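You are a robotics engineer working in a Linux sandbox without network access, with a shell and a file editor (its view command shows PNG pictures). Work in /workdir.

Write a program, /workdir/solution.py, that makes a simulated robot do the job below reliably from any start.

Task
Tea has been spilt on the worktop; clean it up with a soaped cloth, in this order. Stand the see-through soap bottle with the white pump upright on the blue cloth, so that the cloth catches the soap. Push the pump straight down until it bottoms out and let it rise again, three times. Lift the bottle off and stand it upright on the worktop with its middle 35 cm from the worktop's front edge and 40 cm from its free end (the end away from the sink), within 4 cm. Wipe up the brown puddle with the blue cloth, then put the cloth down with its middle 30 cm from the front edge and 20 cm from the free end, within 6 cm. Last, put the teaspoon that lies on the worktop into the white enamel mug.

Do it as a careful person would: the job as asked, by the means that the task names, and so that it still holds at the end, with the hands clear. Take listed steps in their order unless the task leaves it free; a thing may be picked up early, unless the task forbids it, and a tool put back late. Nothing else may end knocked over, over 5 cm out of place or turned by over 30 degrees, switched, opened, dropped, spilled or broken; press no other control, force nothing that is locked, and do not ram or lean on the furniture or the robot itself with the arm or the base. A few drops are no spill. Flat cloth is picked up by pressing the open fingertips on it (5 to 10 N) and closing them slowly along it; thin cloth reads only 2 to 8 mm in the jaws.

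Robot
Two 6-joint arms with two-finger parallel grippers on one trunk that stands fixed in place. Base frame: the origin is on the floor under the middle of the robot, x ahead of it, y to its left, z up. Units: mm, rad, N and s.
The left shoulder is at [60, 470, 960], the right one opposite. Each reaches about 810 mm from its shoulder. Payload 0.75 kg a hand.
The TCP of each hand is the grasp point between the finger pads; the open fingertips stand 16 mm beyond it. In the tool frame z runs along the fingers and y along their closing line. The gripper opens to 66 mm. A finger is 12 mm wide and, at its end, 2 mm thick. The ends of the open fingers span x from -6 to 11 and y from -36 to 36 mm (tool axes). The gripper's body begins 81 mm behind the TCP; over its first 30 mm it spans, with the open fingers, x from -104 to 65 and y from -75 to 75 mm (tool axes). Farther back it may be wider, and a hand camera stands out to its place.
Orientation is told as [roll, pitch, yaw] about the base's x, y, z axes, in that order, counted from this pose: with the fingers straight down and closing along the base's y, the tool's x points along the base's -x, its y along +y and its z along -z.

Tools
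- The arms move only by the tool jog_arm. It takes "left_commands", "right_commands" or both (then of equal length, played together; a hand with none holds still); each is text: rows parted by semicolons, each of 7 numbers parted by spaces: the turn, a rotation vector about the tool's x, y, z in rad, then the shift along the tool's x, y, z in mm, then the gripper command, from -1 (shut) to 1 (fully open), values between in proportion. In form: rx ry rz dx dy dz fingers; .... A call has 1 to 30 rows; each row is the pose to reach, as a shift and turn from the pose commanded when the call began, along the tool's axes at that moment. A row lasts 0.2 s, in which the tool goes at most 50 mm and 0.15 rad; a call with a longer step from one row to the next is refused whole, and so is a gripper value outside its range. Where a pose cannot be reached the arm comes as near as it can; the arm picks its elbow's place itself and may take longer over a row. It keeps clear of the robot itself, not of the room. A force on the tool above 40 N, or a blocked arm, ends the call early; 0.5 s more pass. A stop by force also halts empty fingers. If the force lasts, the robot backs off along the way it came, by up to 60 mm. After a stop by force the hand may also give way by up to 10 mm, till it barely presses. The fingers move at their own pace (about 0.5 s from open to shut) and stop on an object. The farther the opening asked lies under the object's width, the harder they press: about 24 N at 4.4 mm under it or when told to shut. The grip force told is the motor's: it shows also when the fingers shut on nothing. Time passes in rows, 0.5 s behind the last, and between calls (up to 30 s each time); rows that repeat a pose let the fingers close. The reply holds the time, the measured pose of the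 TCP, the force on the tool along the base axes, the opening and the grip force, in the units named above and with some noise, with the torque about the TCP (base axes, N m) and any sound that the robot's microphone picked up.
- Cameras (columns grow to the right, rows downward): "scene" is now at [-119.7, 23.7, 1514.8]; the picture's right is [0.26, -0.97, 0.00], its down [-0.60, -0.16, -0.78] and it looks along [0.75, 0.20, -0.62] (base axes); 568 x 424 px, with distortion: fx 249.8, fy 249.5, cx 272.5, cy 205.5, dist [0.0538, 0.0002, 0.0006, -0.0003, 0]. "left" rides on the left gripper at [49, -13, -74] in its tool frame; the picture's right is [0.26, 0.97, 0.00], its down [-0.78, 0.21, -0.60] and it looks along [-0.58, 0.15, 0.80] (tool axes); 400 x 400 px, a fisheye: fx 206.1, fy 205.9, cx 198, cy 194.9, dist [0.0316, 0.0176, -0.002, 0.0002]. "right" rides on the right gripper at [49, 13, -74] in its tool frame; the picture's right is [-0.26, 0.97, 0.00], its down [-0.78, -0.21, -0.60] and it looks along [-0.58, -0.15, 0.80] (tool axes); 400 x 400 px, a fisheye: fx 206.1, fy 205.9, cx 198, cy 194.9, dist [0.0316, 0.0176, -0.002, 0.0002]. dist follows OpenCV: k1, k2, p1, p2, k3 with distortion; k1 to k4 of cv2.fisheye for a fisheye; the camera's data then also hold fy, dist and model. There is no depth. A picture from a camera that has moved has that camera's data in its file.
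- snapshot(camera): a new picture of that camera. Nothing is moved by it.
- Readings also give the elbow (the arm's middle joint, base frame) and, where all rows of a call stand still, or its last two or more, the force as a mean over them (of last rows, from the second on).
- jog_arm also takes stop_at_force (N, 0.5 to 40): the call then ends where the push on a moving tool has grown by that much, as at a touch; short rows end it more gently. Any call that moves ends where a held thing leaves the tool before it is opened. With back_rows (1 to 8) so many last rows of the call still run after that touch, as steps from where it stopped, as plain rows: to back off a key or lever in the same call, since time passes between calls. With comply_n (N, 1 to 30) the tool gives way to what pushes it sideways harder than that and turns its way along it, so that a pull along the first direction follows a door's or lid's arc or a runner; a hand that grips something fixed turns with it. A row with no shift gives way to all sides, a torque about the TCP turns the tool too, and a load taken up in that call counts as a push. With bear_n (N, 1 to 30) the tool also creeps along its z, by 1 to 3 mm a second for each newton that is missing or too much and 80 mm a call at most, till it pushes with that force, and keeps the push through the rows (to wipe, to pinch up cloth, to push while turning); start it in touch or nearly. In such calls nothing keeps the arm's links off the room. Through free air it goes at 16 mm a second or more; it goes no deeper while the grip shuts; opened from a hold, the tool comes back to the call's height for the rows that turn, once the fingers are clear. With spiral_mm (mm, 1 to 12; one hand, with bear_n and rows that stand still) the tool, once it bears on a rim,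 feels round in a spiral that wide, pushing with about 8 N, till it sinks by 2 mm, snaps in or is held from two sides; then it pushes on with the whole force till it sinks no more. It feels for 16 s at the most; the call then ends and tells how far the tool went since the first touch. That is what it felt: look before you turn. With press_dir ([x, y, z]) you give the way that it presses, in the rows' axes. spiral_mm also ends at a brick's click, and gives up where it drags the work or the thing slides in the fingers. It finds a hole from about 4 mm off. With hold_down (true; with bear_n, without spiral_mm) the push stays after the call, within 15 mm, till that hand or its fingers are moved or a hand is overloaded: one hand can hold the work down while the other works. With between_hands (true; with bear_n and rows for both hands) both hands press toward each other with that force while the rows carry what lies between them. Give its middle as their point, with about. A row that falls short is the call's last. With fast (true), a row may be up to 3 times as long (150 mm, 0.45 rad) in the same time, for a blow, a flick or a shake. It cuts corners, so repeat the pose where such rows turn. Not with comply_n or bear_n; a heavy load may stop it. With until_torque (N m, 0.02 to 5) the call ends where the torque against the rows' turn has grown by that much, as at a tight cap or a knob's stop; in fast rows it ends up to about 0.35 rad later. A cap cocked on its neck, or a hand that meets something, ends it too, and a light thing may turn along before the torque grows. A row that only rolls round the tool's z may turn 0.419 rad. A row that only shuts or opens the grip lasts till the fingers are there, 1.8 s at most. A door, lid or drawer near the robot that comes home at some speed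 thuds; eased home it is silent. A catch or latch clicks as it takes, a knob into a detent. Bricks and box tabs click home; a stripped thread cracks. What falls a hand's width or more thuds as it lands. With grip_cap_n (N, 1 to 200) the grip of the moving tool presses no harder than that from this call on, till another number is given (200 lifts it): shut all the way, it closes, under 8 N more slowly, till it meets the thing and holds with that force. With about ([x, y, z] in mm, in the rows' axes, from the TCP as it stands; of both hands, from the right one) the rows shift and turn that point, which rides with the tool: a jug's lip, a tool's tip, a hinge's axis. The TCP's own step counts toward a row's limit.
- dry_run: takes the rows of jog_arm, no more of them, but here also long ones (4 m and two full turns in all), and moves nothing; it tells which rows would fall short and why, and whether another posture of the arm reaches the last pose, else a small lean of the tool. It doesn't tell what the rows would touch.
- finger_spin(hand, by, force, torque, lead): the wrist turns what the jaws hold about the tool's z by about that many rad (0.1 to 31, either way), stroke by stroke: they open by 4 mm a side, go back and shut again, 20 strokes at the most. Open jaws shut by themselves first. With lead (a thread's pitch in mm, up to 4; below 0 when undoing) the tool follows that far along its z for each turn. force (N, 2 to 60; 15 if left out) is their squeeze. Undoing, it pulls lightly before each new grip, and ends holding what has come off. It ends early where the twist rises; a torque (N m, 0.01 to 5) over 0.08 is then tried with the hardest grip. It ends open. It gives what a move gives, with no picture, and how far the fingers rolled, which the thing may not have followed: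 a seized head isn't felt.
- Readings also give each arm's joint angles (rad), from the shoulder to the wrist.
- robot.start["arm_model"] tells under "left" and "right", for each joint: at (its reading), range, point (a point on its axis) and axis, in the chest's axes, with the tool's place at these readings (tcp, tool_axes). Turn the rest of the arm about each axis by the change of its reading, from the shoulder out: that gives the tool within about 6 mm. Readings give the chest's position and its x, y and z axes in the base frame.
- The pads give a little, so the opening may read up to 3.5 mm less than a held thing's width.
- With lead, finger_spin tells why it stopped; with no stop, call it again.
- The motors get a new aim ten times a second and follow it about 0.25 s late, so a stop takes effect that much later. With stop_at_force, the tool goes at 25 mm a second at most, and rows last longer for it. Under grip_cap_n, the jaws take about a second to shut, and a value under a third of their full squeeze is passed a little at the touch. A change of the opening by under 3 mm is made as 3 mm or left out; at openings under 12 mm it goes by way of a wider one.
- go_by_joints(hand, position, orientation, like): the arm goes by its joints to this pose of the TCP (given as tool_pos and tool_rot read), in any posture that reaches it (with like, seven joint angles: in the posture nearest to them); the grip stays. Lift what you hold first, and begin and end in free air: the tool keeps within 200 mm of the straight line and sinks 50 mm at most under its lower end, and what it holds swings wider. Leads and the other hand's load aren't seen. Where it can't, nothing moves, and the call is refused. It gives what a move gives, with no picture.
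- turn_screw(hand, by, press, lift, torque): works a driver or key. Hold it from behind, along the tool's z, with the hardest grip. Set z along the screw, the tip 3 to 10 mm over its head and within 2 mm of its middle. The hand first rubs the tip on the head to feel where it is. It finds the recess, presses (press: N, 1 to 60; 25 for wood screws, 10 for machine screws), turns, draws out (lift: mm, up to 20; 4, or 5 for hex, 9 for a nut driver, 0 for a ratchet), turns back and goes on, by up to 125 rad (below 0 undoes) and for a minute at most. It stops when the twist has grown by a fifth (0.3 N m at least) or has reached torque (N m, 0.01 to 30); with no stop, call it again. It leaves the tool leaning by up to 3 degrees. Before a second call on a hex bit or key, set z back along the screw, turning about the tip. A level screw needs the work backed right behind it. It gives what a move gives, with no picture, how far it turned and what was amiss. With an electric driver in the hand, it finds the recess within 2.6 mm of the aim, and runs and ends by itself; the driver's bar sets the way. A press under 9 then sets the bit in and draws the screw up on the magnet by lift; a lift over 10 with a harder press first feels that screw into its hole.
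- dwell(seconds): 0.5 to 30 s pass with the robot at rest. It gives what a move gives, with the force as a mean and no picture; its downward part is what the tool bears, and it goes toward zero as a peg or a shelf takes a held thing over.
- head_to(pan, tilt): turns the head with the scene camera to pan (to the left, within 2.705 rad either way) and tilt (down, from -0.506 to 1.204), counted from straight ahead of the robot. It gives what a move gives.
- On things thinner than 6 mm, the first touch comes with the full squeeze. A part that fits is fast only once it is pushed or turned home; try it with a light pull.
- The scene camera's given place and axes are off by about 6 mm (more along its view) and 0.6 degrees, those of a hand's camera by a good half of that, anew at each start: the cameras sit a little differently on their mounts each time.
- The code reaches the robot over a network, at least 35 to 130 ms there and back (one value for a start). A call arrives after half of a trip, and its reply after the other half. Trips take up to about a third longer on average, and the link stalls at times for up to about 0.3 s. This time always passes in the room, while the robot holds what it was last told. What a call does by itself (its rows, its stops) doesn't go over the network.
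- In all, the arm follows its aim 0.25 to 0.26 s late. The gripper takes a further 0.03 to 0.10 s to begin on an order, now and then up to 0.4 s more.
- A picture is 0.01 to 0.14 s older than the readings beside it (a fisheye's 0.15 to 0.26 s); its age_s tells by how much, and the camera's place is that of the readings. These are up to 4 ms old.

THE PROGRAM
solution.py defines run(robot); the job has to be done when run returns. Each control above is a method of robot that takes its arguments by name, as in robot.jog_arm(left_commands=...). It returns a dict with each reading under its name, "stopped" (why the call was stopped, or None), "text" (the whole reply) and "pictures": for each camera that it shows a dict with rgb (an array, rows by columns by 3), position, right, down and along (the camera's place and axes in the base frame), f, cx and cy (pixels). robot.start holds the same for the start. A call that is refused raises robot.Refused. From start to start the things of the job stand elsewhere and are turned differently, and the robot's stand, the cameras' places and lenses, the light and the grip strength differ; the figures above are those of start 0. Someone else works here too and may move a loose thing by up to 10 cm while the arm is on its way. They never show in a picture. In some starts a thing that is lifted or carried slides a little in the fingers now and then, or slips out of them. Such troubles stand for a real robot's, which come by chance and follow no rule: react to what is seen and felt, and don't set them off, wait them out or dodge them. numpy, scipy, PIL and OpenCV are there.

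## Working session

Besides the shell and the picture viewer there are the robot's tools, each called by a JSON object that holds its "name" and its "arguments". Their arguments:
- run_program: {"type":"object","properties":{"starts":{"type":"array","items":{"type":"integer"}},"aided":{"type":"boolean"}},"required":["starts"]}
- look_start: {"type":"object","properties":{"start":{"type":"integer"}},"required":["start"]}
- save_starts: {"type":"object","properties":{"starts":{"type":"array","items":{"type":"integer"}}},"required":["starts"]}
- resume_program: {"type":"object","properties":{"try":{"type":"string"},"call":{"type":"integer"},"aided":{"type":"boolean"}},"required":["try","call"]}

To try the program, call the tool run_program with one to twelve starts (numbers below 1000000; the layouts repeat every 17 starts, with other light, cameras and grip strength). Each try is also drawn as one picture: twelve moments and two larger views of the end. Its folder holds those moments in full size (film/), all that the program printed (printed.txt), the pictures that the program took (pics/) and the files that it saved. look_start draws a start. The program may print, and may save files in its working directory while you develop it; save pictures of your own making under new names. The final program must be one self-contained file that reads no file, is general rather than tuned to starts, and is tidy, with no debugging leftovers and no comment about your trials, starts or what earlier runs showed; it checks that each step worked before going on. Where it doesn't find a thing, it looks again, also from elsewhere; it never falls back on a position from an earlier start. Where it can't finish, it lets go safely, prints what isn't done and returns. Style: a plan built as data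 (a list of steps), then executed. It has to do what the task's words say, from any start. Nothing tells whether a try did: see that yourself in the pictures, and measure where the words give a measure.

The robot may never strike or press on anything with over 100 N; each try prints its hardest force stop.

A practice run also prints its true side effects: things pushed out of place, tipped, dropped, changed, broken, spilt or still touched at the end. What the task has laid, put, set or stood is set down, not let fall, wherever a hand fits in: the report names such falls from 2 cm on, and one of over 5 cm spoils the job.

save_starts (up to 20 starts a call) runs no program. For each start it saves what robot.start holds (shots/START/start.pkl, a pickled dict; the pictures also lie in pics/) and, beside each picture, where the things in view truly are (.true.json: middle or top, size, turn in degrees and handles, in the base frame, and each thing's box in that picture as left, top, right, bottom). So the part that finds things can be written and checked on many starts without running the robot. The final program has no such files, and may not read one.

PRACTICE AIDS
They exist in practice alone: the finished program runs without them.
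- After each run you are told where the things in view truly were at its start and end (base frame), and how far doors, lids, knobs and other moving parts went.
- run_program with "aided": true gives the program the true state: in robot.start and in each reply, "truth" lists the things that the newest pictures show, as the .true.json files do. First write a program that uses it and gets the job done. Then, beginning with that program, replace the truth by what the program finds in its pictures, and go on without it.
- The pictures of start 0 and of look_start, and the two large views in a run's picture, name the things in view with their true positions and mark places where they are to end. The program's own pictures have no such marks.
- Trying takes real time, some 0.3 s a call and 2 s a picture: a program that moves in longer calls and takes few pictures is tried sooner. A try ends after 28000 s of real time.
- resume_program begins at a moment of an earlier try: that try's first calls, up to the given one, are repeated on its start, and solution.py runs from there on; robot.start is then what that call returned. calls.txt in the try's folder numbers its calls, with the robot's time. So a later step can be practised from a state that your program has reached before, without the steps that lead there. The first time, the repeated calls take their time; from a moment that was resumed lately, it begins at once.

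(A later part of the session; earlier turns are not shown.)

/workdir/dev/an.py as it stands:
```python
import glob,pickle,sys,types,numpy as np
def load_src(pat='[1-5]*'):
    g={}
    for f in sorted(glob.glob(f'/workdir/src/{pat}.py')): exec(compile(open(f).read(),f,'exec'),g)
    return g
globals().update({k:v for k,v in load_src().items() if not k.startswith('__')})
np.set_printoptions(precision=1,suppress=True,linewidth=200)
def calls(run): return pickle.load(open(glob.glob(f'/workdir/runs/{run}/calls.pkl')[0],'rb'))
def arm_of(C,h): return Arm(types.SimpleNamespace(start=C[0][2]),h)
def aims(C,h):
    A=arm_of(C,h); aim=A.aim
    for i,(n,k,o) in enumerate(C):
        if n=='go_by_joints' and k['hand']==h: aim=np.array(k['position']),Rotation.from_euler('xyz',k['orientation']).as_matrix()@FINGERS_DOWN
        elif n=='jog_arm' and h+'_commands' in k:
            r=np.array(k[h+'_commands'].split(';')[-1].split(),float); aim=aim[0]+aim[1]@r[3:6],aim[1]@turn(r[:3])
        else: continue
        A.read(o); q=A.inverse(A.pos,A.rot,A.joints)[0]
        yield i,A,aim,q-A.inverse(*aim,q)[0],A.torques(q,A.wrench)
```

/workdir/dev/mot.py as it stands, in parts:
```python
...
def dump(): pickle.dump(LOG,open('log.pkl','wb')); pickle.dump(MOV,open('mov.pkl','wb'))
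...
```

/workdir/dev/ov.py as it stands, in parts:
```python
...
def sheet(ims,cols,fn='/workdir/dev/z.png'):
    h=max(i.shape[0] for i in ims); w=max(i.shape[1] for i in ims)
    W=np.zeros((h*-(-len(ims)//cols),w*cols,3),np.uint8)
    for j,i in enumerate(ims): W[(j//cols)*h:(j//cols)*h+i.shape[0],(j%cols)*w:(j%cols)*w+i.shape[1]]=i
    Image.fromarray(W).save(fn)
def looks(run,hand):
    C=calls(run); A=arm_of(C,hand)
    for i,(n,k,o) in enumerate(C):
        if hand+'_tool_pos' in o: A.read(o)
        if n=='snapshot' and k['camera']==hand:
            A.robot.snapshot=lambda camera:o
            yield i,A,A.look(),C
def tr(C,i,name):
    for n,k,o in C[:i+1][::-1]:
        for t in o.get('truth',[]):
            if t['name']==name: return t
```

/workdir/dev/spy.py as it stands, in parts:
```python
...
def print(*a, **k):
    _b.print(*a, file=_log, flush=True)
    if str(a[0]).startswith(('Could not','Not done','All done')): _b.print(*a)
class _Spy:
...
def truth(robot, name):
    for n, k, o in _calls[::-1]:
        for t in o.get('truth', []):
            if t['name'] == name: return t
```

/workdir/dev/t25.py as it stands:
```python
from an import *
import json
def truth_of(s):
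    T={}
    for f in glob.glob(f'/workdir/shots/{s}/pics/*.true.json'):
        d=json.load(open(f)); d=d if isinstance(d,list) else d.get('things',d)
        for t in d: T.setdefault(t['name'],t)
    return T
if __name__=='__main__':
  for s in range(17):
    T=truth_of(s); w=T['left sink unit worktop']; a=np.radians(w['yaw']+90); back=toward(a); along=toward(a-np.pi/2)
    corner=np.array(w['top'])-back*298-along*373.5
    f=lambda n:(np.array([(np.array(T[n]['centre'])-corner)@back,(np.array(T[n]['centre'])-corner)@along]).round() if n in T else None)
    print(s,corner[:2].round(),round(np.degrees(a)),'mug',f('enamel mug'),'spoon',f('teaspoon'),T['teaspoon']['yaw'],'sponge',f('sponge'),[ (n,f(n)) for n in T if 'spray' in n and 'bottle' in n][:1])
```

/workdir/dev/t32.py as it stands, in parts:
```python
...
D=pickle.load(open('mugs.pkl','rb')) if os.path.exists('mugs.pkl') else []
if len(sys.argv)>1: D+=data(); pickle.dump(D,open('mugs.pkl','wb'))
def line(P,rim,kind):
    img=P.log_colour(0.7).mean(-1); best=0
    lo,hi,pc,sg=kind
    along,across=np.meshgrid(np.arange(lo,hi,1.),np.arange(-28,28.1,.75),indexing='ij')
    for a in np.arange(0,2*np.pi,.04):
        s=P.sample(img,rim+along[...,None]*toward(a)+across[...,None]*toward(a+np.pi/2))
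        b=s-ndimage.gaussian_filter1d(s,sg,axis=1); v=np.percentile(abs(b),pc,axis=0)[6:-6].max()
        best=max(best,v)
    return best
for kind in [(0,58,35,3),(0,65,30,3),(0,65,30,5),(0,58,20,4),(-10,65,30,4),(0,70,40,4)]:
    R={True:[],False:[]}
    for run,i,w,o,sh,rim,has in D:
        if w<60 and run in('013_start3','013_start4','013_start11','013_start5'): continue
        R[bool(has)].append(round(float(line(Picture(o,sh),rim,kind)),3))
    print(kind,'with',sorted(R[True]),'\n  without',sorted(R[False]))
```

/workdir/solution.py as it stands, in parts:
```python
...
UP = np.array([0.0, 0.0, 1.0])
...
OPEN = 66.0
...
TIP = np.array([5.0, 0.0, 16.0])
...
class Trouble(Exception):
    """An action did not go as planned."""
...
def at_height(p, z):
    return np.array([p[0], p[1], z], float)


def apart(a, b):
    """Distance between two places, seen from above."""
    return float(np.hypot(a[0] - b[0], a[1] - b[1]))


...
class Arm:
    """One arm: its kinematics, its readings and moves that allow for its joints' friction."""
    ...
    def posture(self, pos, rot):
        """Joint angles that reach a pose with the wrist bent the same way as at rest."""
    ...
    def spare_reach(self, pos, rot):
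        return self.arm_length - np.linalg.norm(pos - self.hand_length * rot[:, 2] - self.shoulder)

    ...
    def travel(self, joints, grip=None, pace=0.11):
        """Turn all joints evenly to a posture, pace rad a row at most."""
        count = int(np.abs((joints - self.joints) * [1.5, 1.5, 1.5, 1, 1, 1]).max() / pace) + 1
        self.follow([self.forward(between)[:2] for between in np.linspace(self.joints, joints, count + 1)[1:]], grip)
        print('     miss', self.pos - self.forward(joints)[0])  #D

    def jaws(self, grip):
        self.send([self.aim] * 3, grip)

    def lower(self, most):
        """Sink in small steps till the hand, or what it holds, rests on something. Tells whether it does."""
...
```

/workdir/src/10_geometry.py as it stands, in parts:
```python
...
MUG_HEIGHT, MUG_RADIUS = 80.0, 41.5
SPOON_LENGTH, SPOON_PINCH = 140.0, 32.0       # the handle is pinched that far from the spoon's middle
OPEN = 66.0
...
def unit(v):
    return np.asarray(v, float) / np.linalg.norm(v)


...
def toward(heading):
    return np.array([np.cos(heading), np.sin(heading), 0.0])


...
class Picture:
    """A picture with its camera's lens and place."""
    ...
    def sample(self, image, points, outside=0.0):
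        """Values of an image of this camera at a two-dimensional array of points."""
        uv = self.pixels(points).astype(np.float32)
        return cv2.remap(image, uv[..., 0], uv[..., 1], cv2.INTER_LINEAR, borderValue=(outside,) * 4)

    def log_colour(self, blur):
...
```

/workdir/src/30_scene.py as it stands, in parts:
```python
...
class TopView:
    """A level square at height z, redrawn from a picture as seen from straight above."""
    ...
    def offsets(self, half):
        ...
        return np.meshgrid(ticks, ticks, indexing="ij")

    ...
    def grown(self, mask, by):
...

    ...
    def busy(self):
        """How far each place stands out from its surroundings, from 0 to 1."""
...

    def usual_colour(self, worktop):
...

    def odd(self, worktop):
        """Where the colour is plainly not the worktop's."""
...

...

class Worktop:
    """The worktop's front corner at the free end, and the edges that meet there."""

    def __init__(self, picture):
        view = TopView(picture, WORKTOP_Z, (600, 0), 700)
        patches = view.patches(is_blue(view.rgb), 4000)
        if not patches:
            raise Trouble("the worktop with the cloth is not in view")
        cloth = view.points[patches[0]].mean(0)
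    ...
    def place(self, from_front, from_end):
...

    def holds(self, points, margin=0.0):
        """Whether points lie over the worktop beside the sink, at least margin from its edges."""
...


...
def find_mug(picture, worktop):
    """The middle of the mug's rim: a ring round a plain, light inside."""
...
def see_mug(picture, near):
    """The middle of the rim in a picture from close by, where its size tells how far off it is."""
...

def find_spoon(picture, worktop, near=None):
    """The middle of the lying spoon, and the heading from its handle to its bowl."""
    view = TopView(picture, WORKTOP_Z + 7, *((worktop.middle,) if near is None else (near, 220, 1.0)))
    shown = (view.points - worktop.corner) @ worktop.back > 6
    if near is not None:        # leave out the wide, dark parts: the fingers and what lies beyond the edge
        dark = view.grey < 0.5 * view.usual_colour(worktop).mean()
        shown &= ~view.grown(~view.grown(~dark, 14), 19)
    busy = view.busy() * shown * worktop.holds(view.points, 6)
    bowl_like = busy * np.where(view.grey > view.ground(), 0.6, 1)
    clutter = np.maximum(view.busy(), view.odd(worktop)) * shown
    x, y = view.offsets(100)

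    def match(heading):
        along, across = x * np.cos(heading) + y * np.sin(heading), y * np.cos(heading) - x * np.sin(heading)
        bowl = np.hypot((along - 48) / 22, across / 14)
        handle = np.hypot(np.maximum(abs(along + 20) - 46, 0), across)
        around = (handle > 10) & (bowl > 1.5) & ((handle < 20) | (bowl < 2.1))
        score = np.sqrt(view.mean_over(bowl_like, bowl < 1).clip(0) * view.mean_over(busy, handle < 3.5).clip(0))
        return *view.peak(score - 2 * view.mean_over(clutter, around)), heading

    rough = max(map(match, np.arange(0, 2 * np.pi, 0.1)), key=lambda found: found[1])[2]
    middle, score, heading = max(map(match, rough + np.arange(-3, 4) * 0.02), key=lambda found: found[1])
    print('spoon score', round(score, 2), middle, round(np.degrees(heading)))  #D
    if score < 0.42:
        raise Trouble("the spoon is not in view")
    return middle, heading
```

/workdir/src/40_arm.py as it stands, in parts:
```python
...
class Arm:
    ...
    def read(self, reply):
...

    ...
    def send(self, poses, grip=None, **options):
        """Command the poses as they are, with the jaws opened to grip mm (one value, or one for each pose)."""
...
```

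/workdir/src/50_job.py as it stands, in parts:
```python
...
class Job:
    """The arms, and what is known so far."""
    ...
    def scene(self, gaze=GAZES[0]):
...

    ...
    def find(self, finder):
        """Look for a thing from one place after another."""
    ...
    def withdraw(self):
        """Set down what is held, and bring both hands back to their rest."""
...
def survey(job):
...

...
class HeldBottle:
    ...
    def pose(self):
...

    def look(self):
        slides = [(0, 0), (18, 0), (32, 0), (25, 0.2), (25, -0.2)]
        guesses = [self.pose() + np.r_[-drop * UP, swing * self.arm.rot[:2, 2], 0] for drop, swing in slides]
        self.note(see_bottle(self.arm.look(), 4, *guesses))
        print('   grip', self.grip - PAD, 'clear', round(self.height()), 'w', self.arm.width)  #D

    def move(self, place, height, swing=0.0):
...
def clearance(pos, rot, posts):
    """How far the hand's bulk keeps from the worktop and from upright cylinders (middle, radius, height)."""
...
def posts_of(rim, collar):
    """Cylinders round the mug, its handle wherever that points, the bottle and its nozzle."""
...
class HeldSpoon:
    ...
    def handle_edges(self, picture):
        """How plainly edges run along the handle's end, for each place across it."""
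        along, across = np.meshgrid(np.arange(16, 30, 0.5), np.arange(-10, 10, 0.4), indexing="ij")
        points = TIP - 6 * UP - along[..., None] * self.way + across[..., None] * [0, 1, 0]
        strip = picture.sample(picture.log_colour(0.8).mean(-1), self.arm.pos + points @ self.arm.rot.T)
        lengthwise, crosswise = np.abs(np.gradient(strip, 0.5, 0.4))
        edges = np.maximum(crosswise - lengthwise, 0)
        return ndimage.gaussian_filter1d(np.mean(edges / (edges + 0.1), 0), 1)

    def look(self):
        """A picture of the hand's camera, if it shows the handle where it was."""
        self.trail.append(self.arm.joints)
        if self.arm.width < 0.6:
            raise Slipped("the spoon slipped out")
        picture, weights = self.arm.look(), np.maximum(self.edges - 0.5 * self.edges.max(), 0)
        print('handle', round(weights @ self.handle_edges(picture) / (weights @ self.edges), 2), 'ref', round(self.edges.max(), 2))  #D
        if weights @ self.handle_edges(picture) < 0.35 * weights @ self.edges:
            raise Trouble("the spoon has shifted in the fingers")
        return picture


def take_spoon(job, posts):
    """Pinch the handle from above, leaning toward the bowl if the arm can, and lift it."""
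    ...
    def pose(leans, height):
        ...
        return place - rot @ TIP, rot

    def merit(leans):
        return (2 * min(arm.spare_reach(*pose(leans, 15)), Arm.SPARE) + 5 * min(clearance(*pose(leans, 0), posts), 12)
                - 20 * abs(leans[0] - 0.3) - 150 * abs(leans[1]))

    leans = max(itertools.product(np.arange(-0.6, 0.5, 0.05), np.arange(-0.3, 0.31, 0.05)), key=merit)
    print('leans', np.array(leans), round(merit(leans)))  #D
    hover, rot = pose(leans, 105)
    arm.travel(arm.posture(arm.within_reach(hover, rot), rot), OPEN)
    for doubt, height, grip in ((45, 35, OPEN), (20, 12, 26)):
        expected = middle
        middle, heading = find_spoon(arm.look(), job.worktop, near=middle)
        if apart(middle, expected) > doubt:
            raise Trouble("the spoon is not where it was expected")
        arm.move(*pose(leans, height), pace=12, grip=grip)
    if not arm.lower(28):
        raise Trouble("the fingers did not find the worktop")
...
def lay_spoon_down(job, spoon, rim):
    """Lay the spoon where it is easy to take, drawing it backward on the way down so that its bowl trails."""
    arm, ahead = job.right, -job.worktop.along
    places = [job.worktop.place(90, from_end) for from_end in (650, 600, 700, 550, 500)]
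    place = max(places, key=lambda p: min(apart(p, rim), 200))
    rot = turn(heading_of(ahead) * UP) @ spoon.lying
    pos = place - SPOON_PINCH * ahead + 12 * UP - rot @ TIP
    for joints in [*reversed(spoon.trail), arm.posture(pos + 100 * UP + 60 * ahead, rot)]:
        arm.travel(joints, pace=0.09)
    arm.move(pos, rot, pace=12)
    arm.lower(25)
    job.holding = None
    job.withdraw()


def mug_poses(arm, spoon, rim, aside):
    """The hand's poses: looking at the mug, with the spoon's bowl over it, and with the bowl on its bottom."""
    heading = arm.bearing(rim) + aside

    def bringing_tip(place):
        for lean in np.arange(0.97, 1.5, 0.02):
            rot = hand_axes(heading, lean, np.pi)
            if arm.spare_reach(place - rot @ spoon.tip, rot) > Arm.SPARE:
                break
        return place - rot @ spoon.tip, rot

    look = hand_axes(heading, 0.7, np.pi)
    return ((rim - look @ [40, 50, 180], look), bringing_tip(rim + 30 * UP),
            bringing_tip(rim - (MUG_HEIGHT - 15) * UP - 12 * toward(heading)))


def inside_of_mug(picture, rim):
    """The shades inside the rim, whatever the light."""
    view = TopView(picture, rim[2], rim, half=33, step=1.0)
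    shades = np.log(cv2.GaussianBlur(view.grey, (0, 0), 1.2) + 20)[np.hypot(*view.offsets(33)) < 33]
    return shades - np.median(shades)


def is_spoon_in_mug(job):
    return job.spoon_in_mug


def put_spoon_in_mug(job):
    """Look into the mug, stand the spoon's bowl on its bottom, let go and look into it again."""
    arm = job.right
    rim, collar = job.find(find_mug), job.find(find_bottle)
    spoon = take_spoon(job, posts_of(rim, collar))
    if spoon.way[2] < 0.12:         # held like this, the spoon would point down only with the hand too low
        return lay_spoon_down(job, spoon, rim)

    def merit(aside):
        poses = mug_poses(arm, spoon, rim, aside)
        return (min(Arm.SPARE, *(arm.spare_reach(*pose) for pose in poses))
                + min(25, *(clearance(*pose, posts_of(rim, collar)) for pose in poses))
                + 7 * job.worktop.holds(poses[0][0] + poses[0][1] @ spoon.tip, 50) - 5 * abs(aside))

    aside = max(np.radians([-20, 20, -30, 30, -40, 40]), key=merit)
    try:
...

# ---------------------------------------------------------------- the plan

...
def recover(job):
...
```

```bash
cd /workdir/dev && python - <<'E'
s=open('t32.py').read()
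a=s.index('def line(')
s=s[:a]+'''def line(P,rim,kind):
    lo,hi,bl,k,sat=kind
    img=P.log_colour(bl).mean(-1); best=0
    along,across=np.meshgrid(np.arange(lo,hi,.75),np.arange(-24,24.1,.75),indexing='ij')
    for a in np.arange(0,2*np.pi,.04):
        s=P.sample(img,rim+along[...,None]*toward(a)+across[...,None]*toward(a+np.pi/2))
        l,c=np.abs(np.gradient(s,.75)); e=np.maximum(c-k*l,0); v=ndimage.maximum_filter1d(e/(e+sat),3,axis=1).mean(0).max()
        best=max(best,v)
    return best
for kind in [(0,60,.7,2,.03),(0,60,.7,3,.02),(0,60,1,3,.01),(0,70,1,3,.01),(-10,60,1,3,.015)]:
    R={True:[],False:[]}
    for run,i,w,o,sh,rim,has in D:
        if w<60 and run in('013_start3','013_start4','013_start11','013_start5'): continue
        R[bool(has)].append(round(float(line(Picture(o,sh),rim,kind)),2))
    print(kind,'with',sorted(R[True]),'\\n  without',sorted(R[False]))
def fine(o,sh,rim):
    v=TopView(Picture(o,sh),rim[2],rim,half=45,step=1.); g=np.log(v.grey+20); b=cv2.GaussianBlur(g,(0,0),.8)-cv2.GaussianBlur(g,(0,0),2); return abs(b),np.hypot(*v.offsets(45))<32
for a,b in zip(D[::2],D[1::2]):
    (x,m),(y,_)=fine(*a[3:6]),fine(*b[3:6]); d=(y-ndimage.maximum_filter(x,4))[m]
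    print(a[0],b[6],[round(float(np.mean(d>k)),3) for k in(.01,.02,.03)])
'''
open('t32.py','w').write(s)
E
time python t32.py
```

```text
(0, 60, 0.7, 2, 0.03) with [0.42, 0.56, 0.56, 0.63, 0.68, 0.69, 0.73, 0.74, 0.77, 0.84, 0.84] 
  without [0.29, 0.34, 0.35, 0.35, 0.37, 0.39, 0.4, 0.41, 0.41, 0.41, 0.5]
(0, 60, 0.7, 3, 0.02) with [0.42, 0.57, 0.6, 0.64, 0.67, 0.73, 0.75, 0.76, 0.77, 0.85, 0.87] 
  without [0.3, 0.33, 0.34, 0.36, 0.39, 0.39, 0.39, 0.4, 0.4, 0.42, 0.49]
(0, 60, 1, 3, 0.01) with [0.42, 0.61, 0.64, 0.7, 0.72, 0.78, 0.78, 0.79, 0.87, 0.88, 0.9] 
  without [0.39, 0.4, 0.41, 0.43, 0.43, 0.43, 0.44, 0.45, 0.46, 0.5, 0.52]
(0, 70, 1, 3, 0.01) with [0.48, 0.63, 0.68, 0.72, 0.75, 0.79, 0.81, 0.81, 0.88, 0.88, 0.89] 
  without [0.34, 0.43, 0.43, 0.43, 0.43, 0.48, 0.49, 0.5, 0.52, 0.53, 0.54]
(-10, 60, 1, 3, 0.015) with [0.38, 0.49, 0.62, 0.64, 0.68, 0.69, 0.69, 0.72, 0.78, 0.8, 0.83] 
  without [0.34, 0.34, 0.36, 0.37, 0.38, 0.39, 0.4, 0.4, 0.4, 0.41, 0.41]
013_start0 True [0.192, 0.14, 0.105]
013_start2 True [0.176, 0.124, 0.095]
013_start3 True [0.218, 0.157, 0.115]
013_start4 True [0.128, 0.068, 0.039]
013_start5 True [0.204, 0.142, 0.11]
013_start7 True [0.084, 0.063, 0.05]
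013_start11 False [0.079, 0.043, 0.025]
013_start13 False [0.068, 0.031, 0.018]
014_start4 True [0.128, 0.084, 0.059]
014_start11 True [0.16, 0.106, 0.085]
014_start16 True [0.169, 0.104, 0.073]
014_start12 True [0.139, 0.087, 0.063]
014_start8 True [0.195, 0.129, 0.087]
real	0m8.373s
user	0m8.419s
sys	0m0.144s
```

```bash
cd /workdir && python - <<'E'
p='src/30_scene.py'; s=open(p).read()
s=s.replace('''def find_spoon(''','''def shows_handle(picture, rim):
    """Whether a straight edge runs from the middle of the mug out over its rim."""
    image = picture.log_colour(0.7).mean(-1)
    along, across = (grid[..., None] for grid in np.mgrid[0:60:0.75, -24:24:0.75])

    def plainness(heading):
        edges = edges_along(picture.sample(image, rim + along * toward(heading) + across * toward(heading + np.pi / 2)), 0.02)
        return ndimage.maximum_filter1d(edges, 3).mean(0).max()

    print('MUG line', round(max(map(plainness, np.arange(0, 2 * np.pi, 0.04))), 2))  #D
    return max(map(plainness, np.arange(0, 2 * np.pi, 0.04))) > 0.5


def find_spoon(''')
s=s.replace('''class Worktop:''','''def edges_along(strip, contrast):
    """How plainly, from 0 to 1, each place of an image lies on an edge that runs along its columns."""
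    lengthwise, crosswise = np.abs(np.gradient(strip))
    edges = np.maximum(crosswise - 2 * lengthwise, 0)
    return edges / (edges + contrast)


class Worktop:''')
open(p,'w').write(s)
p='src/50_job.py'; s=open(p).read()
a=s.index('        along, across = np.meshgrid(np.arange(16, 30'); b=s.index('    def look(self):\n        """A picture of the hand\'s camera, if it')
s=s[:a]+'''        along, across = (grid[..., None] for grid in np.mgrid[16:30:0.4, -10:10:0.4])
        points = TIP - 6 * UP - along * self.way + across * [0, 1, 0]
        strip = picture.sample(picture.log_colour(0.8).mean(-1), self.arm.pos + points @ self.arm.rot.T)
        return ndimage.gaussian_filter1d(edges_along(strip, 0.04).mean(0), 1)

'''+s[b:]
a=s.index('def inside_of_mug'); b=s.index('def is_spoon_in_mug')
s=s[:a]+s[b:]
s=s.replace("[40, 50, 180]","[25, 50, 170]")
s=s.replace('''    rim, collar = job.find(find_mug), job.find(find_bottle)
    spoon = take_spoon(job, posts_of(rim, collar))''','''    seen, collar = job.find(find_mug), job.find(find_bottle)
    spoon = take_spoon(job, posts_of(seen, collar))''')
a=s.index("        return lay_spoon_down(job, spoon, rim)\n"); b=s.index('# ---------------------------------------------------------------- the plan')
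s=s[:a]+'''        return lay_spoon_down(job, spoon, seen)

    def merit(aside):
        poses = mug_poses(arm, spoon, seen, aside)
        return (min(Arm.SPARE, *(arm.spare_reach(*pose) for pose in poses))
                + min(25, *(clearance(*pose, posts_of(seen, collar)) for pose in poses))
                + 7 * job.worktop.holds(poses[0][0] + poses[0][1] @ spoon.tip, 50) - 5 * abs(aside))

    aside = max(np.radians([20, -20, 30, -30, 40, -40]), key=merit)
    try:
        arm.travel(arm.posture(*mug_poses(arm, spoon, seen, aside)[0]), pace=0.09)
        rim = at_height(see_mug(spoon.look(), seen), seen[2])
        look, over, down = mug_poses(arm, spoon, rim, aside)
        print('choice', round(np.degrees(aside)), [round(np.degrees(np.arccos(-p[1][2, 2]))) for p in (over, down)], round(merit(aside)), 'tip', spoon.tip, 'w', arm.width)  #D
        arm.move(*over, pace=15)
        spoon.look()
        if has_mug_moved(job, seen):
            raise Trouble("the mug has been moved")
        arm.move(*down, pace=10)
        arm.lower(9)
    except Trouble:
        if arm.width >= 0.6:
            lay_spoon_down(job, spoon, seen)
        raise
    job.holding = None
    arm.jaws(30)
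    arm.move(arm.pos - 55 * arm.rot[:, 2] + 25 * UP, grip=OPEN)
    arm.move(*look)
    picture = arm.look()
    job.spoon_in_mug = shows_handle(picture, see_mug(picture, rim))
    job.withdraw()


'''+s[b:]
s=s.replace('''def is_spoon_in_mug(job):''','''def has_mug_moved(job, rim):
    with contextlib.suppress(Trouble):      # the hand may hide it
        return apart(find_mug(job.scene(), job.worktop), rim) > 25


def is_spoon_in_mug(job):''')
s=s.replace('''    hover, rot = pose(leans, 105)
''','''    if arm.spare_reach(*pose(leans, 15)) < 0 or clearance(*pose(leans, 0), posts) < -15:
        raise Trouble("the hand cannot get at the spoon")
    hover, rot = pose(leans, 115)
''')
open(p,'w').write(s)
E
cat > dev/e9.py <<'E'

def run(robot):
    robot = _Spy(robot)
    job = Job(robot); survey(job); arm = job.right
    rim, collar = job.find(find_mug), job.find(find_bottle)
    for k in range(8):
        try:
            robot.jog_arm(right_commands="0 0 0 0 0 0 1", grip_cap_n=(200, 14)[k % 2])
            t0 = truth(robot, 'teaspoon')
            n = len(_calls)
            spoon = take_spoon(job, posts_of(rim, collar))
            P = [(o['right_width'], o['right_grip_force'], o['right_tool_pos'][2], [t for t in o['truth'] if t['name'] == 'teaspoon'][0]) for _, kk, o in _calls[n:] if 'right_commands' in kk and o['right_width'] < 14]
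            robot.dwell(seconds=3); spoon.look(); spoon.trail = []
            t = truth(robot, 'teaspoon')
            print('STAT', k % 2, 'tilt0', t0['tilt'], [(w, g, z, q['tilt'], q['foot_top_z']) for w, g, z, q in P], t['tilt'], t['foot_top_z'])
            lay_spoon_down(job, spoon, rim)
        except Trouble as e:
            print('STAT', k % 2, 'tilt0', t0['tilt'], e)
            job.holding = None; recover(job)
    _pk.dump(_calls, open('calls.pkl', 'wb'))
E
cat src/[1-5]*.py dev/spy.py dev/e9.py > solution.py; python -m py_compile solution.py
```

```text
(no output)
```

{"name": "run_program", "arguments": {"starts": [2,6,9,10], "aided": true}}

```text
start 2: the program ran to its end; ended at 142 s after 72 calls; force stops 0; side effects: none; picture: runs/015_start2/film.png
truly, at the start (base frame, mm): soap pump bottle middle [450.0, 20.0, 991.0], turned 90.0 degrees; microfibre cloth middle [446.0, 241.0, 913.0], its own corners [[589.0, 115.0, 913.0], [575.0, 374.0, 913.0], [312.0, 363.0, 913.0], [327.0, 104.0, 914.0]], 100% lying open; soap pump middle [441.0, 20.0, 1104.0], slid to -0.0 (shut 0.0, open 13.0); left sink unit worktop top [588.0, 93.0, 910.0], turned -90.0 degrees; teaspoon middle [347.0, -149.0, 917.0], turned 4.0 degrees; enamel mug middle [549.0, -175.0, 950.0], turned -106.0 degrees
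truly, at the end (base frame, mm): soap pump bottle middle [450.0, 21.0, 991.0], turned 88.0 degrees; microfibre cloth middle [446.0, 241.0, 913.0], its own corners [[589.0, 115.0, 913.0], [575.0, 374.0, 913.0], [312.0, 363.0, 913.0], [327.0, 104.0, 914.0]], 100% lying open; soap pump middle [441.0, 21.0, 1104.0], slid to -0.0 (shut 0.0, open 13.0); left sink unit worktop top [588.0, 93.0, 910.0], turned -90.0 degrees; teaspoon middle [365.0, -8.0, 917.0], turned 87.0 degrees; enamel mug middle [549.0, -175.0, 950.0], turned -106.0 degrees
truly, parts that move: soap pump slides from 0 (shut) to 13 (open) mm: -0 at the start, -0 to -0 on the way, -0 at the end

start 6: the program ran to its end; ended at 360 s after 211 calls; force stops 0; side effects: none; picture: runs/015_start6/film.png
truly, at the start (base frame, mm): soap pump bottle middle [450.0, 20.0, 991.0], turned 90.0 degrees; microfibre cloth middle [446.0, 241.0, 913.0], its own corners [[589.0, 115.0, 913.0], [575.0, 374.0, 913.0], [312.0, 363.0, 913.0], [327.0, 104.0, 914.0]], 100% lying open; soap pump middle [441.0, 20.0, 1104.0], slid to -0.0 (shut 0.0, open 13.0); left sink unit worktop top [588.0, 93.0, 910.0], turned -90.0 degrees; teaspoon middle [355.0, -175.0, 917.0], turned 94.0 degrees; enamel mug middle [549.0, -107.0, 950.0], turned -164.0 degrees
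truly, at the end (base frame, mm): soap pump bottle middle [450.0, 20.0, 991.0], turned 90.0 degrees; microfibre cloth middle [446.0, 241.0, 913.0], its own corners [[589.0, 115.0, 913.0], [575.0, 374.0, 913.0], [312.0, 363.0, 913.0], [327.0, 104.0, 914.0]], 100% lying open; soap pump middle [441.0, 20.0, 1104.0], slid to -0.0 (shut 0.0, open 13.0); left sink unit worktop top [588.0, 93.0, 910.0], turned -90.0 degrees; teaspoon middle [365.0, -176.0, 917.0], turned 92.0 degrees; enamel mug middle [549.0, -107.0, 950.0], turned -164.0 degrees
truly, parts that move: soap pump slides from 0 (shut) to 13 (open) mm: -0 at the start, -0 to -0 on the way, -0 at the end

start 9: the program ran to its end; ended at 335 s after 194 calls; force stops 3, the hardest at 40 N; side effects: none; picture: runs/015_start9/film.png
truly, at the start (base frame, mm): soap pump bottle middle [450.0, 20.0, 991.0], turned 90.0 degrees; microfibre cloth middle [446.0, 241.0, 913.0], its own corners [[589.0, 115.0, 913.0], [575.0, 374.0, 913.0], [312.0, 363.0, 913.0], [327.0, 104.0, 914.0]], 100% lying open; soap pump middle [441.0, 20.0, 1104.0], slid to -0.0 (shut 0.0, open 13.0); left sink unit worktop top [588.0, 93.0, 910.0], turned -90.0 degrees; teaspoon middle [333.0, -97.0, 917.0], turned -87.0 degrees; enamel mug middle [552.0, -159.0, 950.0], turned 178.0 degrees
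truly, at the end (base frame, mm): soap pump bottle middle [450.0, 20.0, 991.0], turned 90.0 degrees; microfibre cloth middle [446.0, 241.0, 913.0], its own corners [[589.0, 115.0, 913.0], [575.0, 374.0, 913.0], [312.0, 363.0, 913.0], [327.0, 104.0, 914.0]], 100% lying open; soap pump middle [441.0, 20.0, 1104.0], slid to -0.0 (shut 0.0, open 13.0); left sink unit worktop top [588.0, 93.0, 910.0], turned -90.0 degrees; teaspoon middle [381.0, -232.0, 917.0], turned 81.0 degrees; enamel mug middle [552.0, -159.0, 950.0], turned 178.0 degrees
truly, parts that move: soap pump slides from 0 (shut) to 13 (open) mm: -0 at the start, -0 to -0 on the way, -0 at the end; glass cleaner trigger turns from 0 (shut) to 20 (open) degrees: -0 at the start, -0 to -0 on the way, -0 at the end

start 10: the program ran to its end; ended at 367 s after 210 calls; force stops 0; side effects: none; picture: runs/015_start10/film.png
truly, at the start (base frame, mm): soap pump bottle middle [450.0, 20.0, 991.0], turned 90.0 degrees; microfibre cloth middle [446.0, 241.0, 913.0], its own corners [[589.0, 115.0, 913.0], [575.0, 374.0, 913.0], [312.0, 363.0, 913.0], [327.0, 104.0, 914.0]], 100% lying open; soap pump middle [441.0, 20.0, 1104.0], slid to -0.0 (shut 0.0, open 13.0); left sink unit worktop top [588.0, 93.0, 910.0], turned -90.0 degrees; teaspoon middle [377.0, -199.0, 917.0], turned -54.0 degrees; enamel mug middle [538.0, -123.0, 950.0], turned -173.0 degrees
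truly, at the end (base frame, mm): soap pump bottle middle [450.0, 20.0, 991.0], turned 90.0 degrees; microfibre cloth middle [446.0, 241.0, 913.0], its own corners [[589.0, 115.0, 913.0], [575.0, 374.0, 913.0], [312.0, 363.0, 913.0], [327.0, 104.0, 914.0]], 100% lying open; soap pump middle [441.0, 20.0, 1104.0], slid to -0.0 (shut 0.0, open 13.0); left sink unit worktop top [588.0, 93.0, 910.0], turned -90.0 degrees; teaspoon middle [383.0, -201.0, 917.0], turned 87.0 degrees; enamel mug middle [538.0, -123.0, 950.0], turned -173.0 degrees
truly, parts that move: soap pump slides from 0 (shut) to 13 (open) mm: -0 at the start, -0 to -0 on the way, -0 at the end; glass cleaner trigger turns from 0 (shut) to 20 (open) degrees: -0 at the start, -0 to -0 on the way, -0 at the end
```

```bash
cd /workdir && for s in 2 6 9 10; do echo "-- $s"; grep STAT runs/015_start$s/log.txt | sed 's/\.0\([],]\)/\1/g; s/STAT //'; grep "^handle" runs/015_start$s/log.txt | cut -d' ' -f2 | tr '\n' ' '; done
```

```text
-- 2
0 tilt0 0 [(7.2, 27.1, 926.2, 3, [909, 925]), (7.2, 26.7, 1034.1, 3, [1017, 1033])] 3 [1019, 1035]
1 tilt0 5 the spoon is not in view
0 tilt0 5 the spoon is not in view
1 tilt0 5 the spoon is not in view
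0 tilt0 5 the spoon is not in view
1 tilt0 5 the spoon is not in view
0 tilt0 5 the spoon is not in view
1 tilt0 5 the spoon is not in view
1.02 -- 6
0 tilt0 0 [(7.2, 28, 927.7, 2, [910, 925]), (7.2, 27.6, 1033.4, 2, [1014, 1031])] 2 [1016, 1033]
1 tilt0 0 [(7.6, 13.6, 927.6, 0, [910, 924]), (7.6, 13.8, 1038.2, 0, [1020, 1035])] 0 [1022, 1037]
0 tilt0 0 [(7.2, 28, 927.7, 5, [909, 926]), (6.8, 27.9, 1034.2, 5, [1015, 1033])] 5 [1017, 1034]
1 tilt0 5 [(7.2, 18.6, 927.4, 0, [910, 924]), (7.2, 19.3, 1035.7, 0, [1018, 1033])] 0 [1020, 1034]
0 tilt0 0 [(7.2, 27.5, 927.5, 0, [910, 924]), (7.2, 27.5, 1034.7, 0, [1017, 1032])] 0 [1019, 1033]
1 tilt0 0 [(7.2, 21.5, 927.5, 0, [910, 924]), (7.2, 22, 1036.1, 0, [1018, 1033])] 0 [1019, 1035]
0 tilt0 0 [(6.8, 27.9, 927.5, 4, [909, 926]), (6.8, 28.3, 1036.3, 4, [1017, 1035])] 4 [1018, 1036]
1 tilt0 5 stopped in row 5 (right hand): the held thing left the tool; the commanded pose is now the measured one
0.89 0.93 0.94 1.07 1.07 0.93 1.01 -- 9
0 tilt0 0 [(7, 29, 927.1, 1, [910, 925]), (7, 29, 1038.5, 3, [1016, 1038])] 3 [1018, 1039]
1 tilt0 5 [(6.6, 22.9, 929.6, 4, [909, 925]), (6.6, 22.5, 1037.4, 4, [1016, 1033])] 4 [1018, 1035]
1 tilt0 5 stopped in row 1 (right hand): the force on the tool passed its limit at 40 N (the readings are from after the stop); the commanded pose is now the measured one
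0 tilt0 5 the spoon is not where it was expected
1 tilt0 13 [(6.2, 23.2, 930, 12, [907, 928]), (6.2, 22.8, 1037.6, 12, [1012, 1035])] 13 [1014, 1037]
0 tilt0 13 [(6.2, 29.2, 929.4, 6, [908, 926]), (6.2, 29.3, 1036.7, 6, [1013, 1034])] 6 [1015, 1035]
0 tilt0 13 stopped in row 1 (right hand): the force on the tool passed its limit at 40 N (the readings are from after the stop); the commanded pose is now the measured one
1 tilt0 13 [(6.2, 21.2, 929.6, 11, [907, 927]), (6.2, 20.2, 1038.5, 11, [1014, 1036])] 11 [1016, 1038]
1 tilt0 13 stopped in row 1 (right hand): the force on the tool passed its limit at 40 N (the readings are from after the stop); the commanded pose is now the measured one
0 tilt0 13 [(6.2, 29.1, 929.6, 9, [908, 927]), (6.2, 29.1, 1036.4, 11, [1012, 1035])] 11 [1013, 1036]
1 tilt0 13 [(6.6, 20.6, 929.4, 13, [906, 928]), (6.2, 20.5, 1037.3, 13, [1013, 1036])] 14 [1015, 1037]
0.74 0.96 0.98 0.9 1.0 1.01 0.72 -- 10
0 tilt0 0 [(6.8, 26.5, 929.1, 3, [909, 926]), (6.8, 25.8, 1034.9, 2, [1015, 1031])] 3 [1017, 1033]
1 tilt0 0 [(7.5, 15.7, 926, 5, [909, 926]), (7.5, 15, 1033.7, 6, [1017, 1034])] 5 [1019, 1036]
0 tilt0 5 [(7.1, 26.4, 925.9, 6, [908, 926]), (7.1, 25.9, 1031.4, 7, [1013, 1032])] 6 [1015, 1034]
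1 tilt0 5 [(7.5, 20.4, 925.8, 5, [909, 925]), (7.5, 20.4, 1032.3, 7, [1007, 1035])] 7 [1009, 1036]
0 tilt0 5 the spoon is not in view
1 tilt0 3 [(7.5, 20.7, 925.7, 5, [909, 925]), (7.5, 20.4, 1033.5, 5, [1017, 1034])] 5 [1019, 1035]
0 tilt0 5 [(7.1, 26, 925.9, 6, [908, 926]), (7.1, 26, 1033.9, 6, [1017, 1035])] 6 [1019, 1037]
1 tilt0 5 [(7.5, 18.5, 925.8, 1, [910, 924]), (7.5, 18.5, 1031.9, 1, [1016, 1031])] 1 [1018, 1033]
1.09 0.77 0.52 0.44 0.51 0.52 0.64 
```

```bash
cd /workdir && grep -B7 "STAT.*passed its limit" runs/015_start9/log.txt | grep -v TEXT | sed 's/ \+/ /g; s/, / /g' | cut -c1-110 | head -16; grep -B8 "STAT.*not in view" runs/015_start10/log.txt | grep -v TEXT | sed 's/ \+/ /g; s/, / /g' | cut -c1-110; cd dev; cat > t33.py <<'E'
from ov import *
import io,contextlib
ims=[]
def he(P,pos,rot,way,k,sat,bl,lo,hi):
    along, across = (grid[..., None] for grid in np.mgrid[lo:hi:0.4, -10:10:0.4])
    strip=P.sample(P.log_colour(bl).mean(-1),pos+(TIP-6*UP-along*way+across*[0,1,0])@rot.T)
    l,c=np.abs(np.gradient(strip)); e=np.maximum(c-k*l,0)
    return ndimage.gaussian_filter1d((e/(e+sat)).mean(0),1),strip
S={}
for run in sys.argv[1:]:
  with contextlib.redirect_stdout(io.StringIO()): L=[(i,A.pos.copy(),A.rot.copy(),A.width,P,C) for i,A,P,C in looks(run,'right')]
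  for i,pos,rot,w,P,C in L:
    if w>12 or w<.5: continue
    if pos[2]<940:
        t=tr(C,i,'teaspoon'); way=unit(toward(np.radians(t['yaw']))@rot*[1,0,1]); way=way*-np.sign(way[0]); ref=(P,pos,rot,way)
    elif pos[2]>1025: S.setdefault(run,[]).append((ref,(P,pos,rot,way)))
for par in [(2,.04,.8,16,30),(1,.04,.8,16,30),(1,.02,1.2,16,30),(2,.02,1.2,16,30),(2,.01,1.5,14,26),(1,.015,1.5,16,28)]:
    pos=[];neg=[]
    for run,V in S.items():
        for a,b in V:
            r,s=he(*a,*par)[0],he(*b,*par)[0]; w=np.maximum(r-.5*r.max(),0); (neg if run=='013_start13' else pos).append(round(float(w@s/(w@r)),2))
    print(par,sorted(pos)[:8],'neg',neg)
for run in ('013_start13','015_start10'):
    for a,b in S[run][:5]:
        ims+=[np.dstack([cv2.resize(np.uint8(np.clip((np.exp(he(*x,2,.04,.8,8,40)[1][::-1])-20)*1.4,0,255)),None,fx=2,fy=2)]*3) for x in (a,b)]
sheet(ims,14)
E
python t33.py 013_start{0,2,3,4,5,7,11,13} 014_start{4,11,16,12,8} 015_start{6,9,10}
```

```text
 miss [ 0.61 0.74 -0.26]
 #51 t87.1 R jog2 [363.5 -256.9 935.1] F [-1.7 0.0 5.7] w 6.6 
 #52 t88.0 R jog2 [363.3 -256.8 932.7] F [1.1 1.8 5.5] w 6.6 
 #53 t89.0 R jog2 [363.6 -256.9 929.9] F [1.4 1.2 6.0] w 6.6 
 #54 t90.0 R jog2 [364.7 -256.3 929.4] F [3.8 -0.1 13.4] w 6.6 
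 #55 t91.0 R jog3 [358.6 -255.6 930.4] F [-2.8 0.2 0.8] w 59.3 stopped in row 1 (right hand): the force on the
STAT 1 tilt0 5 stopped in row 1 (right hand): the force on the tool passed its limit at 40 N (the readings are
--
 #114 t197.2 R jog2 [365.1 -254.5 929.5] F [1.9 0.7 12.0] w 6.2 
 #115 t198.2 R jog2 [366.2 -254.1 929.2] F [4.8 0.7 18.5] w 6.2 
 #116 t199.1 R jog3 [361.0 -253.4 930.6] F [0.1 -0.2 2.3] w 35.9 stopped in row 1 (right hand): the force on t
STAT 0 tilt0 13 stopped in row 1 (right hand): the force on the tool passed its limit at 40 N (the readings ar
--
 #140 t240.9 R jog2 [361.9 -259.5 929.4] F [0.4 2.4 7.1] w 6.2 
 #141 t241.9 R jog2 [362.6 -259.3 929.3] F [4.5 1.4 14.4] w 6.2 
 #142 t242.9 R jog3 [357.4 -258.6 930.4] F [-4.2 -1.3 0.0] w 58.1 stopped in row 1 (right hand): the force on 
 miss [-3.13 0.79 -0.28]
 #122 snapshot {'camera': 'right'}
spoon score 0.85 [ 380.53 -214.16 917. ] 89
 #123 t213.5 R jog9 [383.3 -245.1 966.3] F [2.8 1.9 8.1] w 66.0 
 miss [3.12 1.01 4.54]
 #124 snapshot {'camera': 'right'}
spoon score 0.38 [525.53 -71.16 917. ] 64
STAT 0 tilt0 5 the spoon is not in view
(2, 0.04, 0.8, 16, 30) [0.57, 0.63, 0.63, 0.64, 0.65, 0.65, 0.68, 0.71] neg [0.14, 0.03]
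(1, 0.04, 0.8, 16, 30) [0.64, 0.65, 0.69, 0.71, 0.72, 0.77, 0.78, 0.78] neg [0.29, 0.04]
(1, 0.02, 1.2, 16, 30) [0.55, 0.64, 0.68, 0.69, 0.7, 0.7, 0.71, 0.72] neg [0.41, 0.06]
(2, 0.02, 1.2, 16, 30) [0.5, 0.52, 0.55, 0.65, 0.66, 0.68, 0.68, 0.69] neg [0.21, 0.04]
(2, 0.01, 1.5, 14, 26) [0.55, 0.56, 0.7, 0.71, 0.73, 0.73, 0.73, 0.75] neg [0.2, 0.04]
(1, 0.015, 1.5, 16, 28) [0.58, 0.64, 0.71, 0.72, 0.73, 0.74, 0.74, 0.74] neg [0.37, 0.06]
```

View /workdir/dev/z.png

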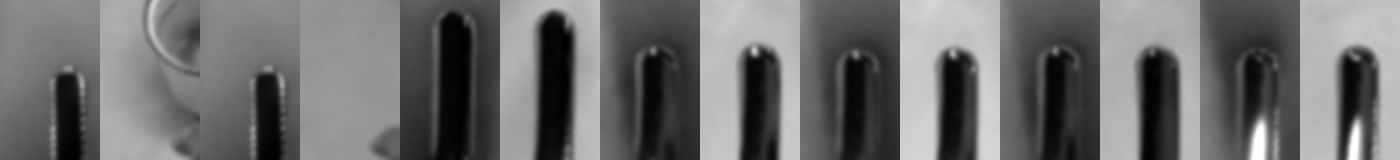

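```bash
cd /workdir && python - <<'E'
p='src/50_job.py'; s=open(p).read()
s=s.replace("np.mgrid[16:30:0.4, -10:10:0.4]","np.mgrid[14:28:0.4, -10:10:0.4]")
s=s.replace('''        print('handle', round(weights @ self.handle_edges(picture) / (weights @ self.edges), 2), 'ref', round(self.edges.max(), 2))  #D
        if weights @ self.handle_edges(picture) < 0.35 * weights @ self.edges:''','''        edges = ndimage.maximum_filter1d(self.handle_edges(picture), 5)
        print('handle', round(weights @ edges / (weights @ self.edges), 2), 'ref', round(self.edges.max(), 2))  #D
        if weights @ edges < 0.35 * weights @ self.edges:''')
s=s.replace("key=lambda p: min(apart(p, rim), 200))","key=lambda p: min(apart(p, rim), 150))")
s=s.replace('''    arm.lower(25)
    job.holding = None''','''    arm.lower(25)
    arm.send([(arm.aim[0] + 11 * UP, arm.aim[1])] * 2)
    job.holding = None''')
open(p,'w').write(s)
E
sed -i 's/SPOON_LENGTH, SPOON_PINCH = 140.0, 32.0/SPOON_LENGTH, SPOON_PINCH = 140.0, 30.0/' src/10_geometry.py
cd dev && cat > t34.py <<'E'
from t25 import *
import io,contextlib,re,collections
class Stop(Exception): pass
rng=np.random.default_rng(1); cnt=collections.Counter(); bad=[]
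for s in range(17):
    T=truth_of(s); st=pickle.load(open(f'/workdir/shots/{s}/start.pkl','rb'))
    A=Arm(types.SimpleNamespace(start=st),'right')
    w=T['left sink unit worktop']; W=Worktop.__new__(Worktop); W.back=toward(0); W.along=toward(-np.pi/2); W.corner=np.array(w['top'])-W.back*298-W.along*373.5
    rim=at_height(T['enamel mug']['centre'],989)-16*toward(np.radians(T['enamel mug']['yaw'])); collar=np.r_[W.place(350,400)+160*UP,0,0,-1.57]
    n=0
    while n<20:
        mid=np.array(T['teaspoon']['centre'])+rng.uniform(60,100)*toward(rng.uniform(0,7)); h=np.radians(T['teaspoon']['yaw']+rng.uniform(-10,10))
        ends=np.array([mid+k*toward(h) for k in(-70,0,70)])
        if not W.holds(ends,15).all() or min(apart(e,rim) for e in ends)<70: continue
        n+=1
        def travel(j,*a,**k): raise Stop
        A.travel=travel
        job=types.SimpleNamespace(right=A,worktop=W,find=lambda f:(mid,h))
        b=io.StringIO(); r='ok'
        with contextlib.redirect_stdout(b):
            try: take_spoon(job,posts_of(rim,collar))
            except Stop: pass
            except Trouble as e: r='refused'
        l=[float(x) for x in re.search(r'\[(.*)\]',b.getvalue())[1].split()]
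        k=r if r!='ok' else 'side' if abs(l[1])>.11 else 'farlean' if l[0]<-.35 else 'relay' if l[0]<.12 else 'direct'
        cnt[k]+=1
        if k in('refused','side'): bad.append((s,k[0],round(apart(mid-30*toward(h),A.shoulder)),round(apart(mid-30*toward(h),rim)),l))
print(cnt); print(bad)
E
python t34.py
```

```text
Counter({'direct': 213, 'relay': 48, 'side': 46, 'farlean': 33})
[(1, 's', 677, 184, [-0.6, -0.2]), (1, 's', 664, 229, [-0.6, -0.2]), (1, 's', 649, 255, [-0.6, -0.2]), (1, 's', 672, 210, [-0.6, -0.2]), (1, 's', 624, 111, [-0.6, 0.3]), (3, 's', 619, 176, [0.3, 0.3]), (3, 's', 647, 195, [0.5, 0.3]), (3, 's', 650, 228, [0.5, 0.3]), (3, 's', 614, 250, [0.3, 0.2]), (3, 's', 632, 193, [0.4, 0.2]), (3, 's', 629, 264, [0.2, 0.3]), (3, 's', 625, 169, [0.3, 0.3]), (3, 's', 635, 159, [0.5, 0.2]), (3, 's', 623, 215, [0.3, 0.3]), (3, 's', 618, 216, [0.5, 0.2]), (4, 's', 626, 215, [-0.2, 0.2]), (4, 's', 647, 206, [-0.1, 0.3]), (4, 's', 628, 181, [-0.1, 0.3]), (4, 's', 609, 202, [-0.1, 0.2]), (4, 's', 604, 178, [-0.1, 0.2]), (4, 's', 632, 203, [-0.3, 0.2]), (4, 's', 633, 190, [-0.1, 0.3]), (4, 's', 621, 210, [-0.2, 0.2]), (4, 's', 634, 195, [-0.1, 0.3]), (4, 's', 619, 189, [-0.2, 0.2]), (7, 's', 588, 95, [0.0, 0.3]), (7, 's', 620, 108, [-0.2, 0.3]), (7, 's', 603, 115, [-0.1, 0.3]), (10, 's', 502, 107, [0.2, 0.3]), (10, 's', 499, 110, [0.5, 0.2]), (10, 's', 496, 114, [0.5, 0.2]), (12, 's', 484, 79, [0.3, 0.3]), (12, 's', 489, 66, [-0.3, 0.3]), (12, 's', 497, 70, [0.5, 0.3]), (12, 's', 513, 94, [0.5, 0.3]), (12, 's', 484, 91, [0.2, 0.3]), (12, 's', 502, 81, [0.2, 0.3]), (12, 's', 481, 71, [-0.2, 0.3]), (12, 's', 478, 79, [0.1, 0.3]), (12, 's', 485, 75, [0.4, 0.3]), (13, 's', 621, 202, [-0.1, 0.3]), (16, 's', 617, 180, [-0.1, 0.2]), (16, 's', 608, 155, [-0.0, 0.2]), (16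, 's', 507, 116, [-0.5, 0.3]), (16, 's', 543, 80, [0.3, 0.3]), (16, 's', 514, 117, [0.5, 0.2])]
```

```bash
cd /workdir/dev && cat > t35.py <<'E'
from ov import *
import io,contextlib
ims=[]
def get(run):
  with contextlib.redirect_stdout(io.StringIO()): return [(i,A.pos.copy(),A.rot.copy(),A.width,P,C) for i,A,P,C in looks(run,'right')]
L=get('013_start4'); i,pos,rot,w,P,C=L[2]
for run,k in (('014_start13',7),('014_start13',6),('014_start13',1)):
    ims.append(get(run)[k][4].rgb)
# side views: far hand pictures of the lying spoon
for run in ('014_start1','014_start13'):
  for hand in ('left','right'):
    with contextlib.redirect_stdout(io.StringIO()): LL=[(i,P,C) for i,A,P,C in looks(run,hand)]
    if run=='014_start1' and LL: ims.append(LL[0][1].rgb)
L=get('013_start7'); P=L[-1][4]; ims.append(cv2.resize(P.rgb[0:134,130:264],(400,400),interpolation=cv2.INTER_CUBIC))
sheet(ims,3)
E
python t35.py
```

```text
(no output)
```

View /workdir/dev/z.png

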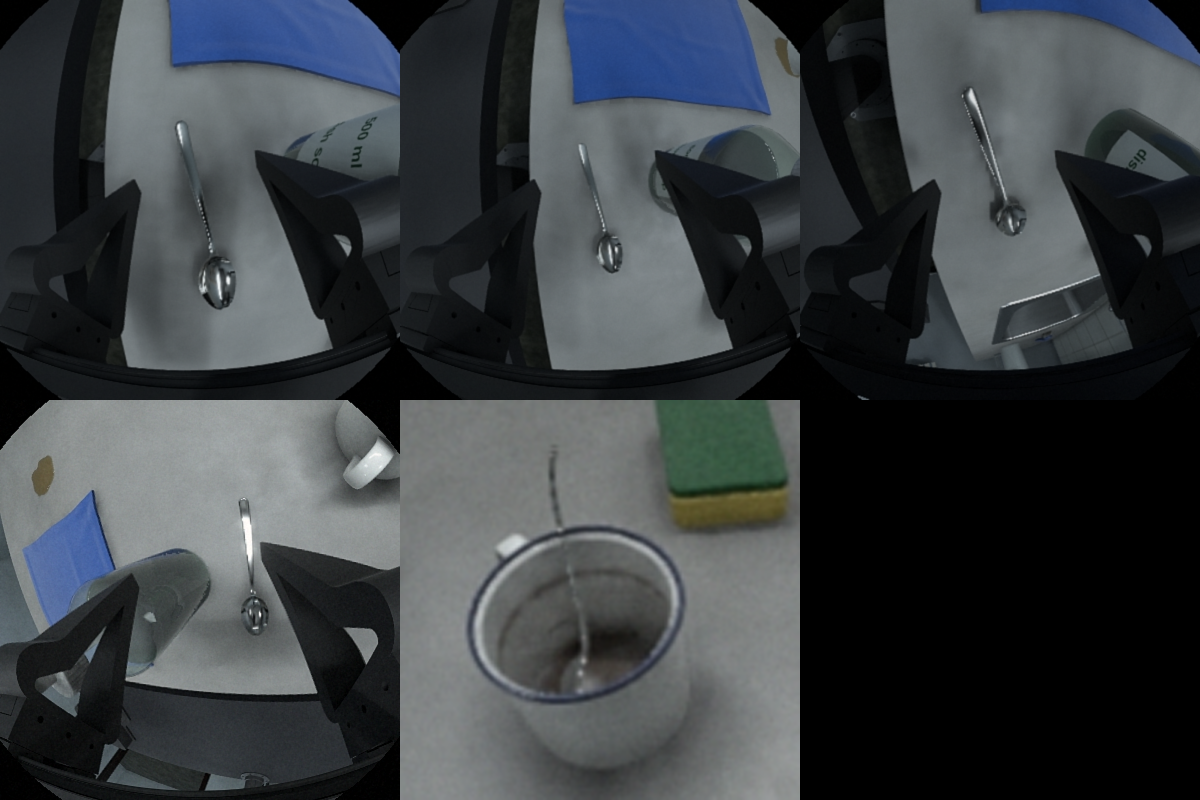

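```bash
cd /workdir/dev && cat > t36.py <<'E'
from ov import *
import io,contextlib
ims=[]
def get(run):
  with contextlib.redirect_stdout(io.StringIO()): return [(i,A.pos.copy(),A.rot.copy(),A.width,P,C) for i,A,P,C in looks(run,'right')]
for run,k in (('014_start13',7),('014_start7',6),('014_start4',1)):
    i,pos,rot,w,P,C=get(run)[k]
    for n,kk,o in C:
        if n=='snapshot' and kk['camera']=='scene': W=Worktop(Picture(o['pictures']['scene'])); break
    c=np.array(tr(C,i,'teaspoon')['centre']); view=TopView(P,917,c,220,1.)
    shown=(view.points-W.corner)@W.back>6; u=view.usual_colour(W); print(u)
    dark=view.grey<.5*u.mean(); shown&=~view.grown(~view.grown(~dark,14),19)
    cr=lambda a:np.uint8(np.clip(a,0,255))[110:330,110:330]
    ims+=[cr(view.rgb*1.5)]+[np.dstack([cr(x*255.)]*3) for x in (view.busy(),view.odd(W),shown)]
sheet([cv2.resize(i,None,fx=1.4,fy=1.4) for i in ims],4)
E
python t36.py | grep -v edge
```

```text
[ 89.4  99.8 129. ]
[113.9 117.  117. ]
[117.  125.7 136. ]
```

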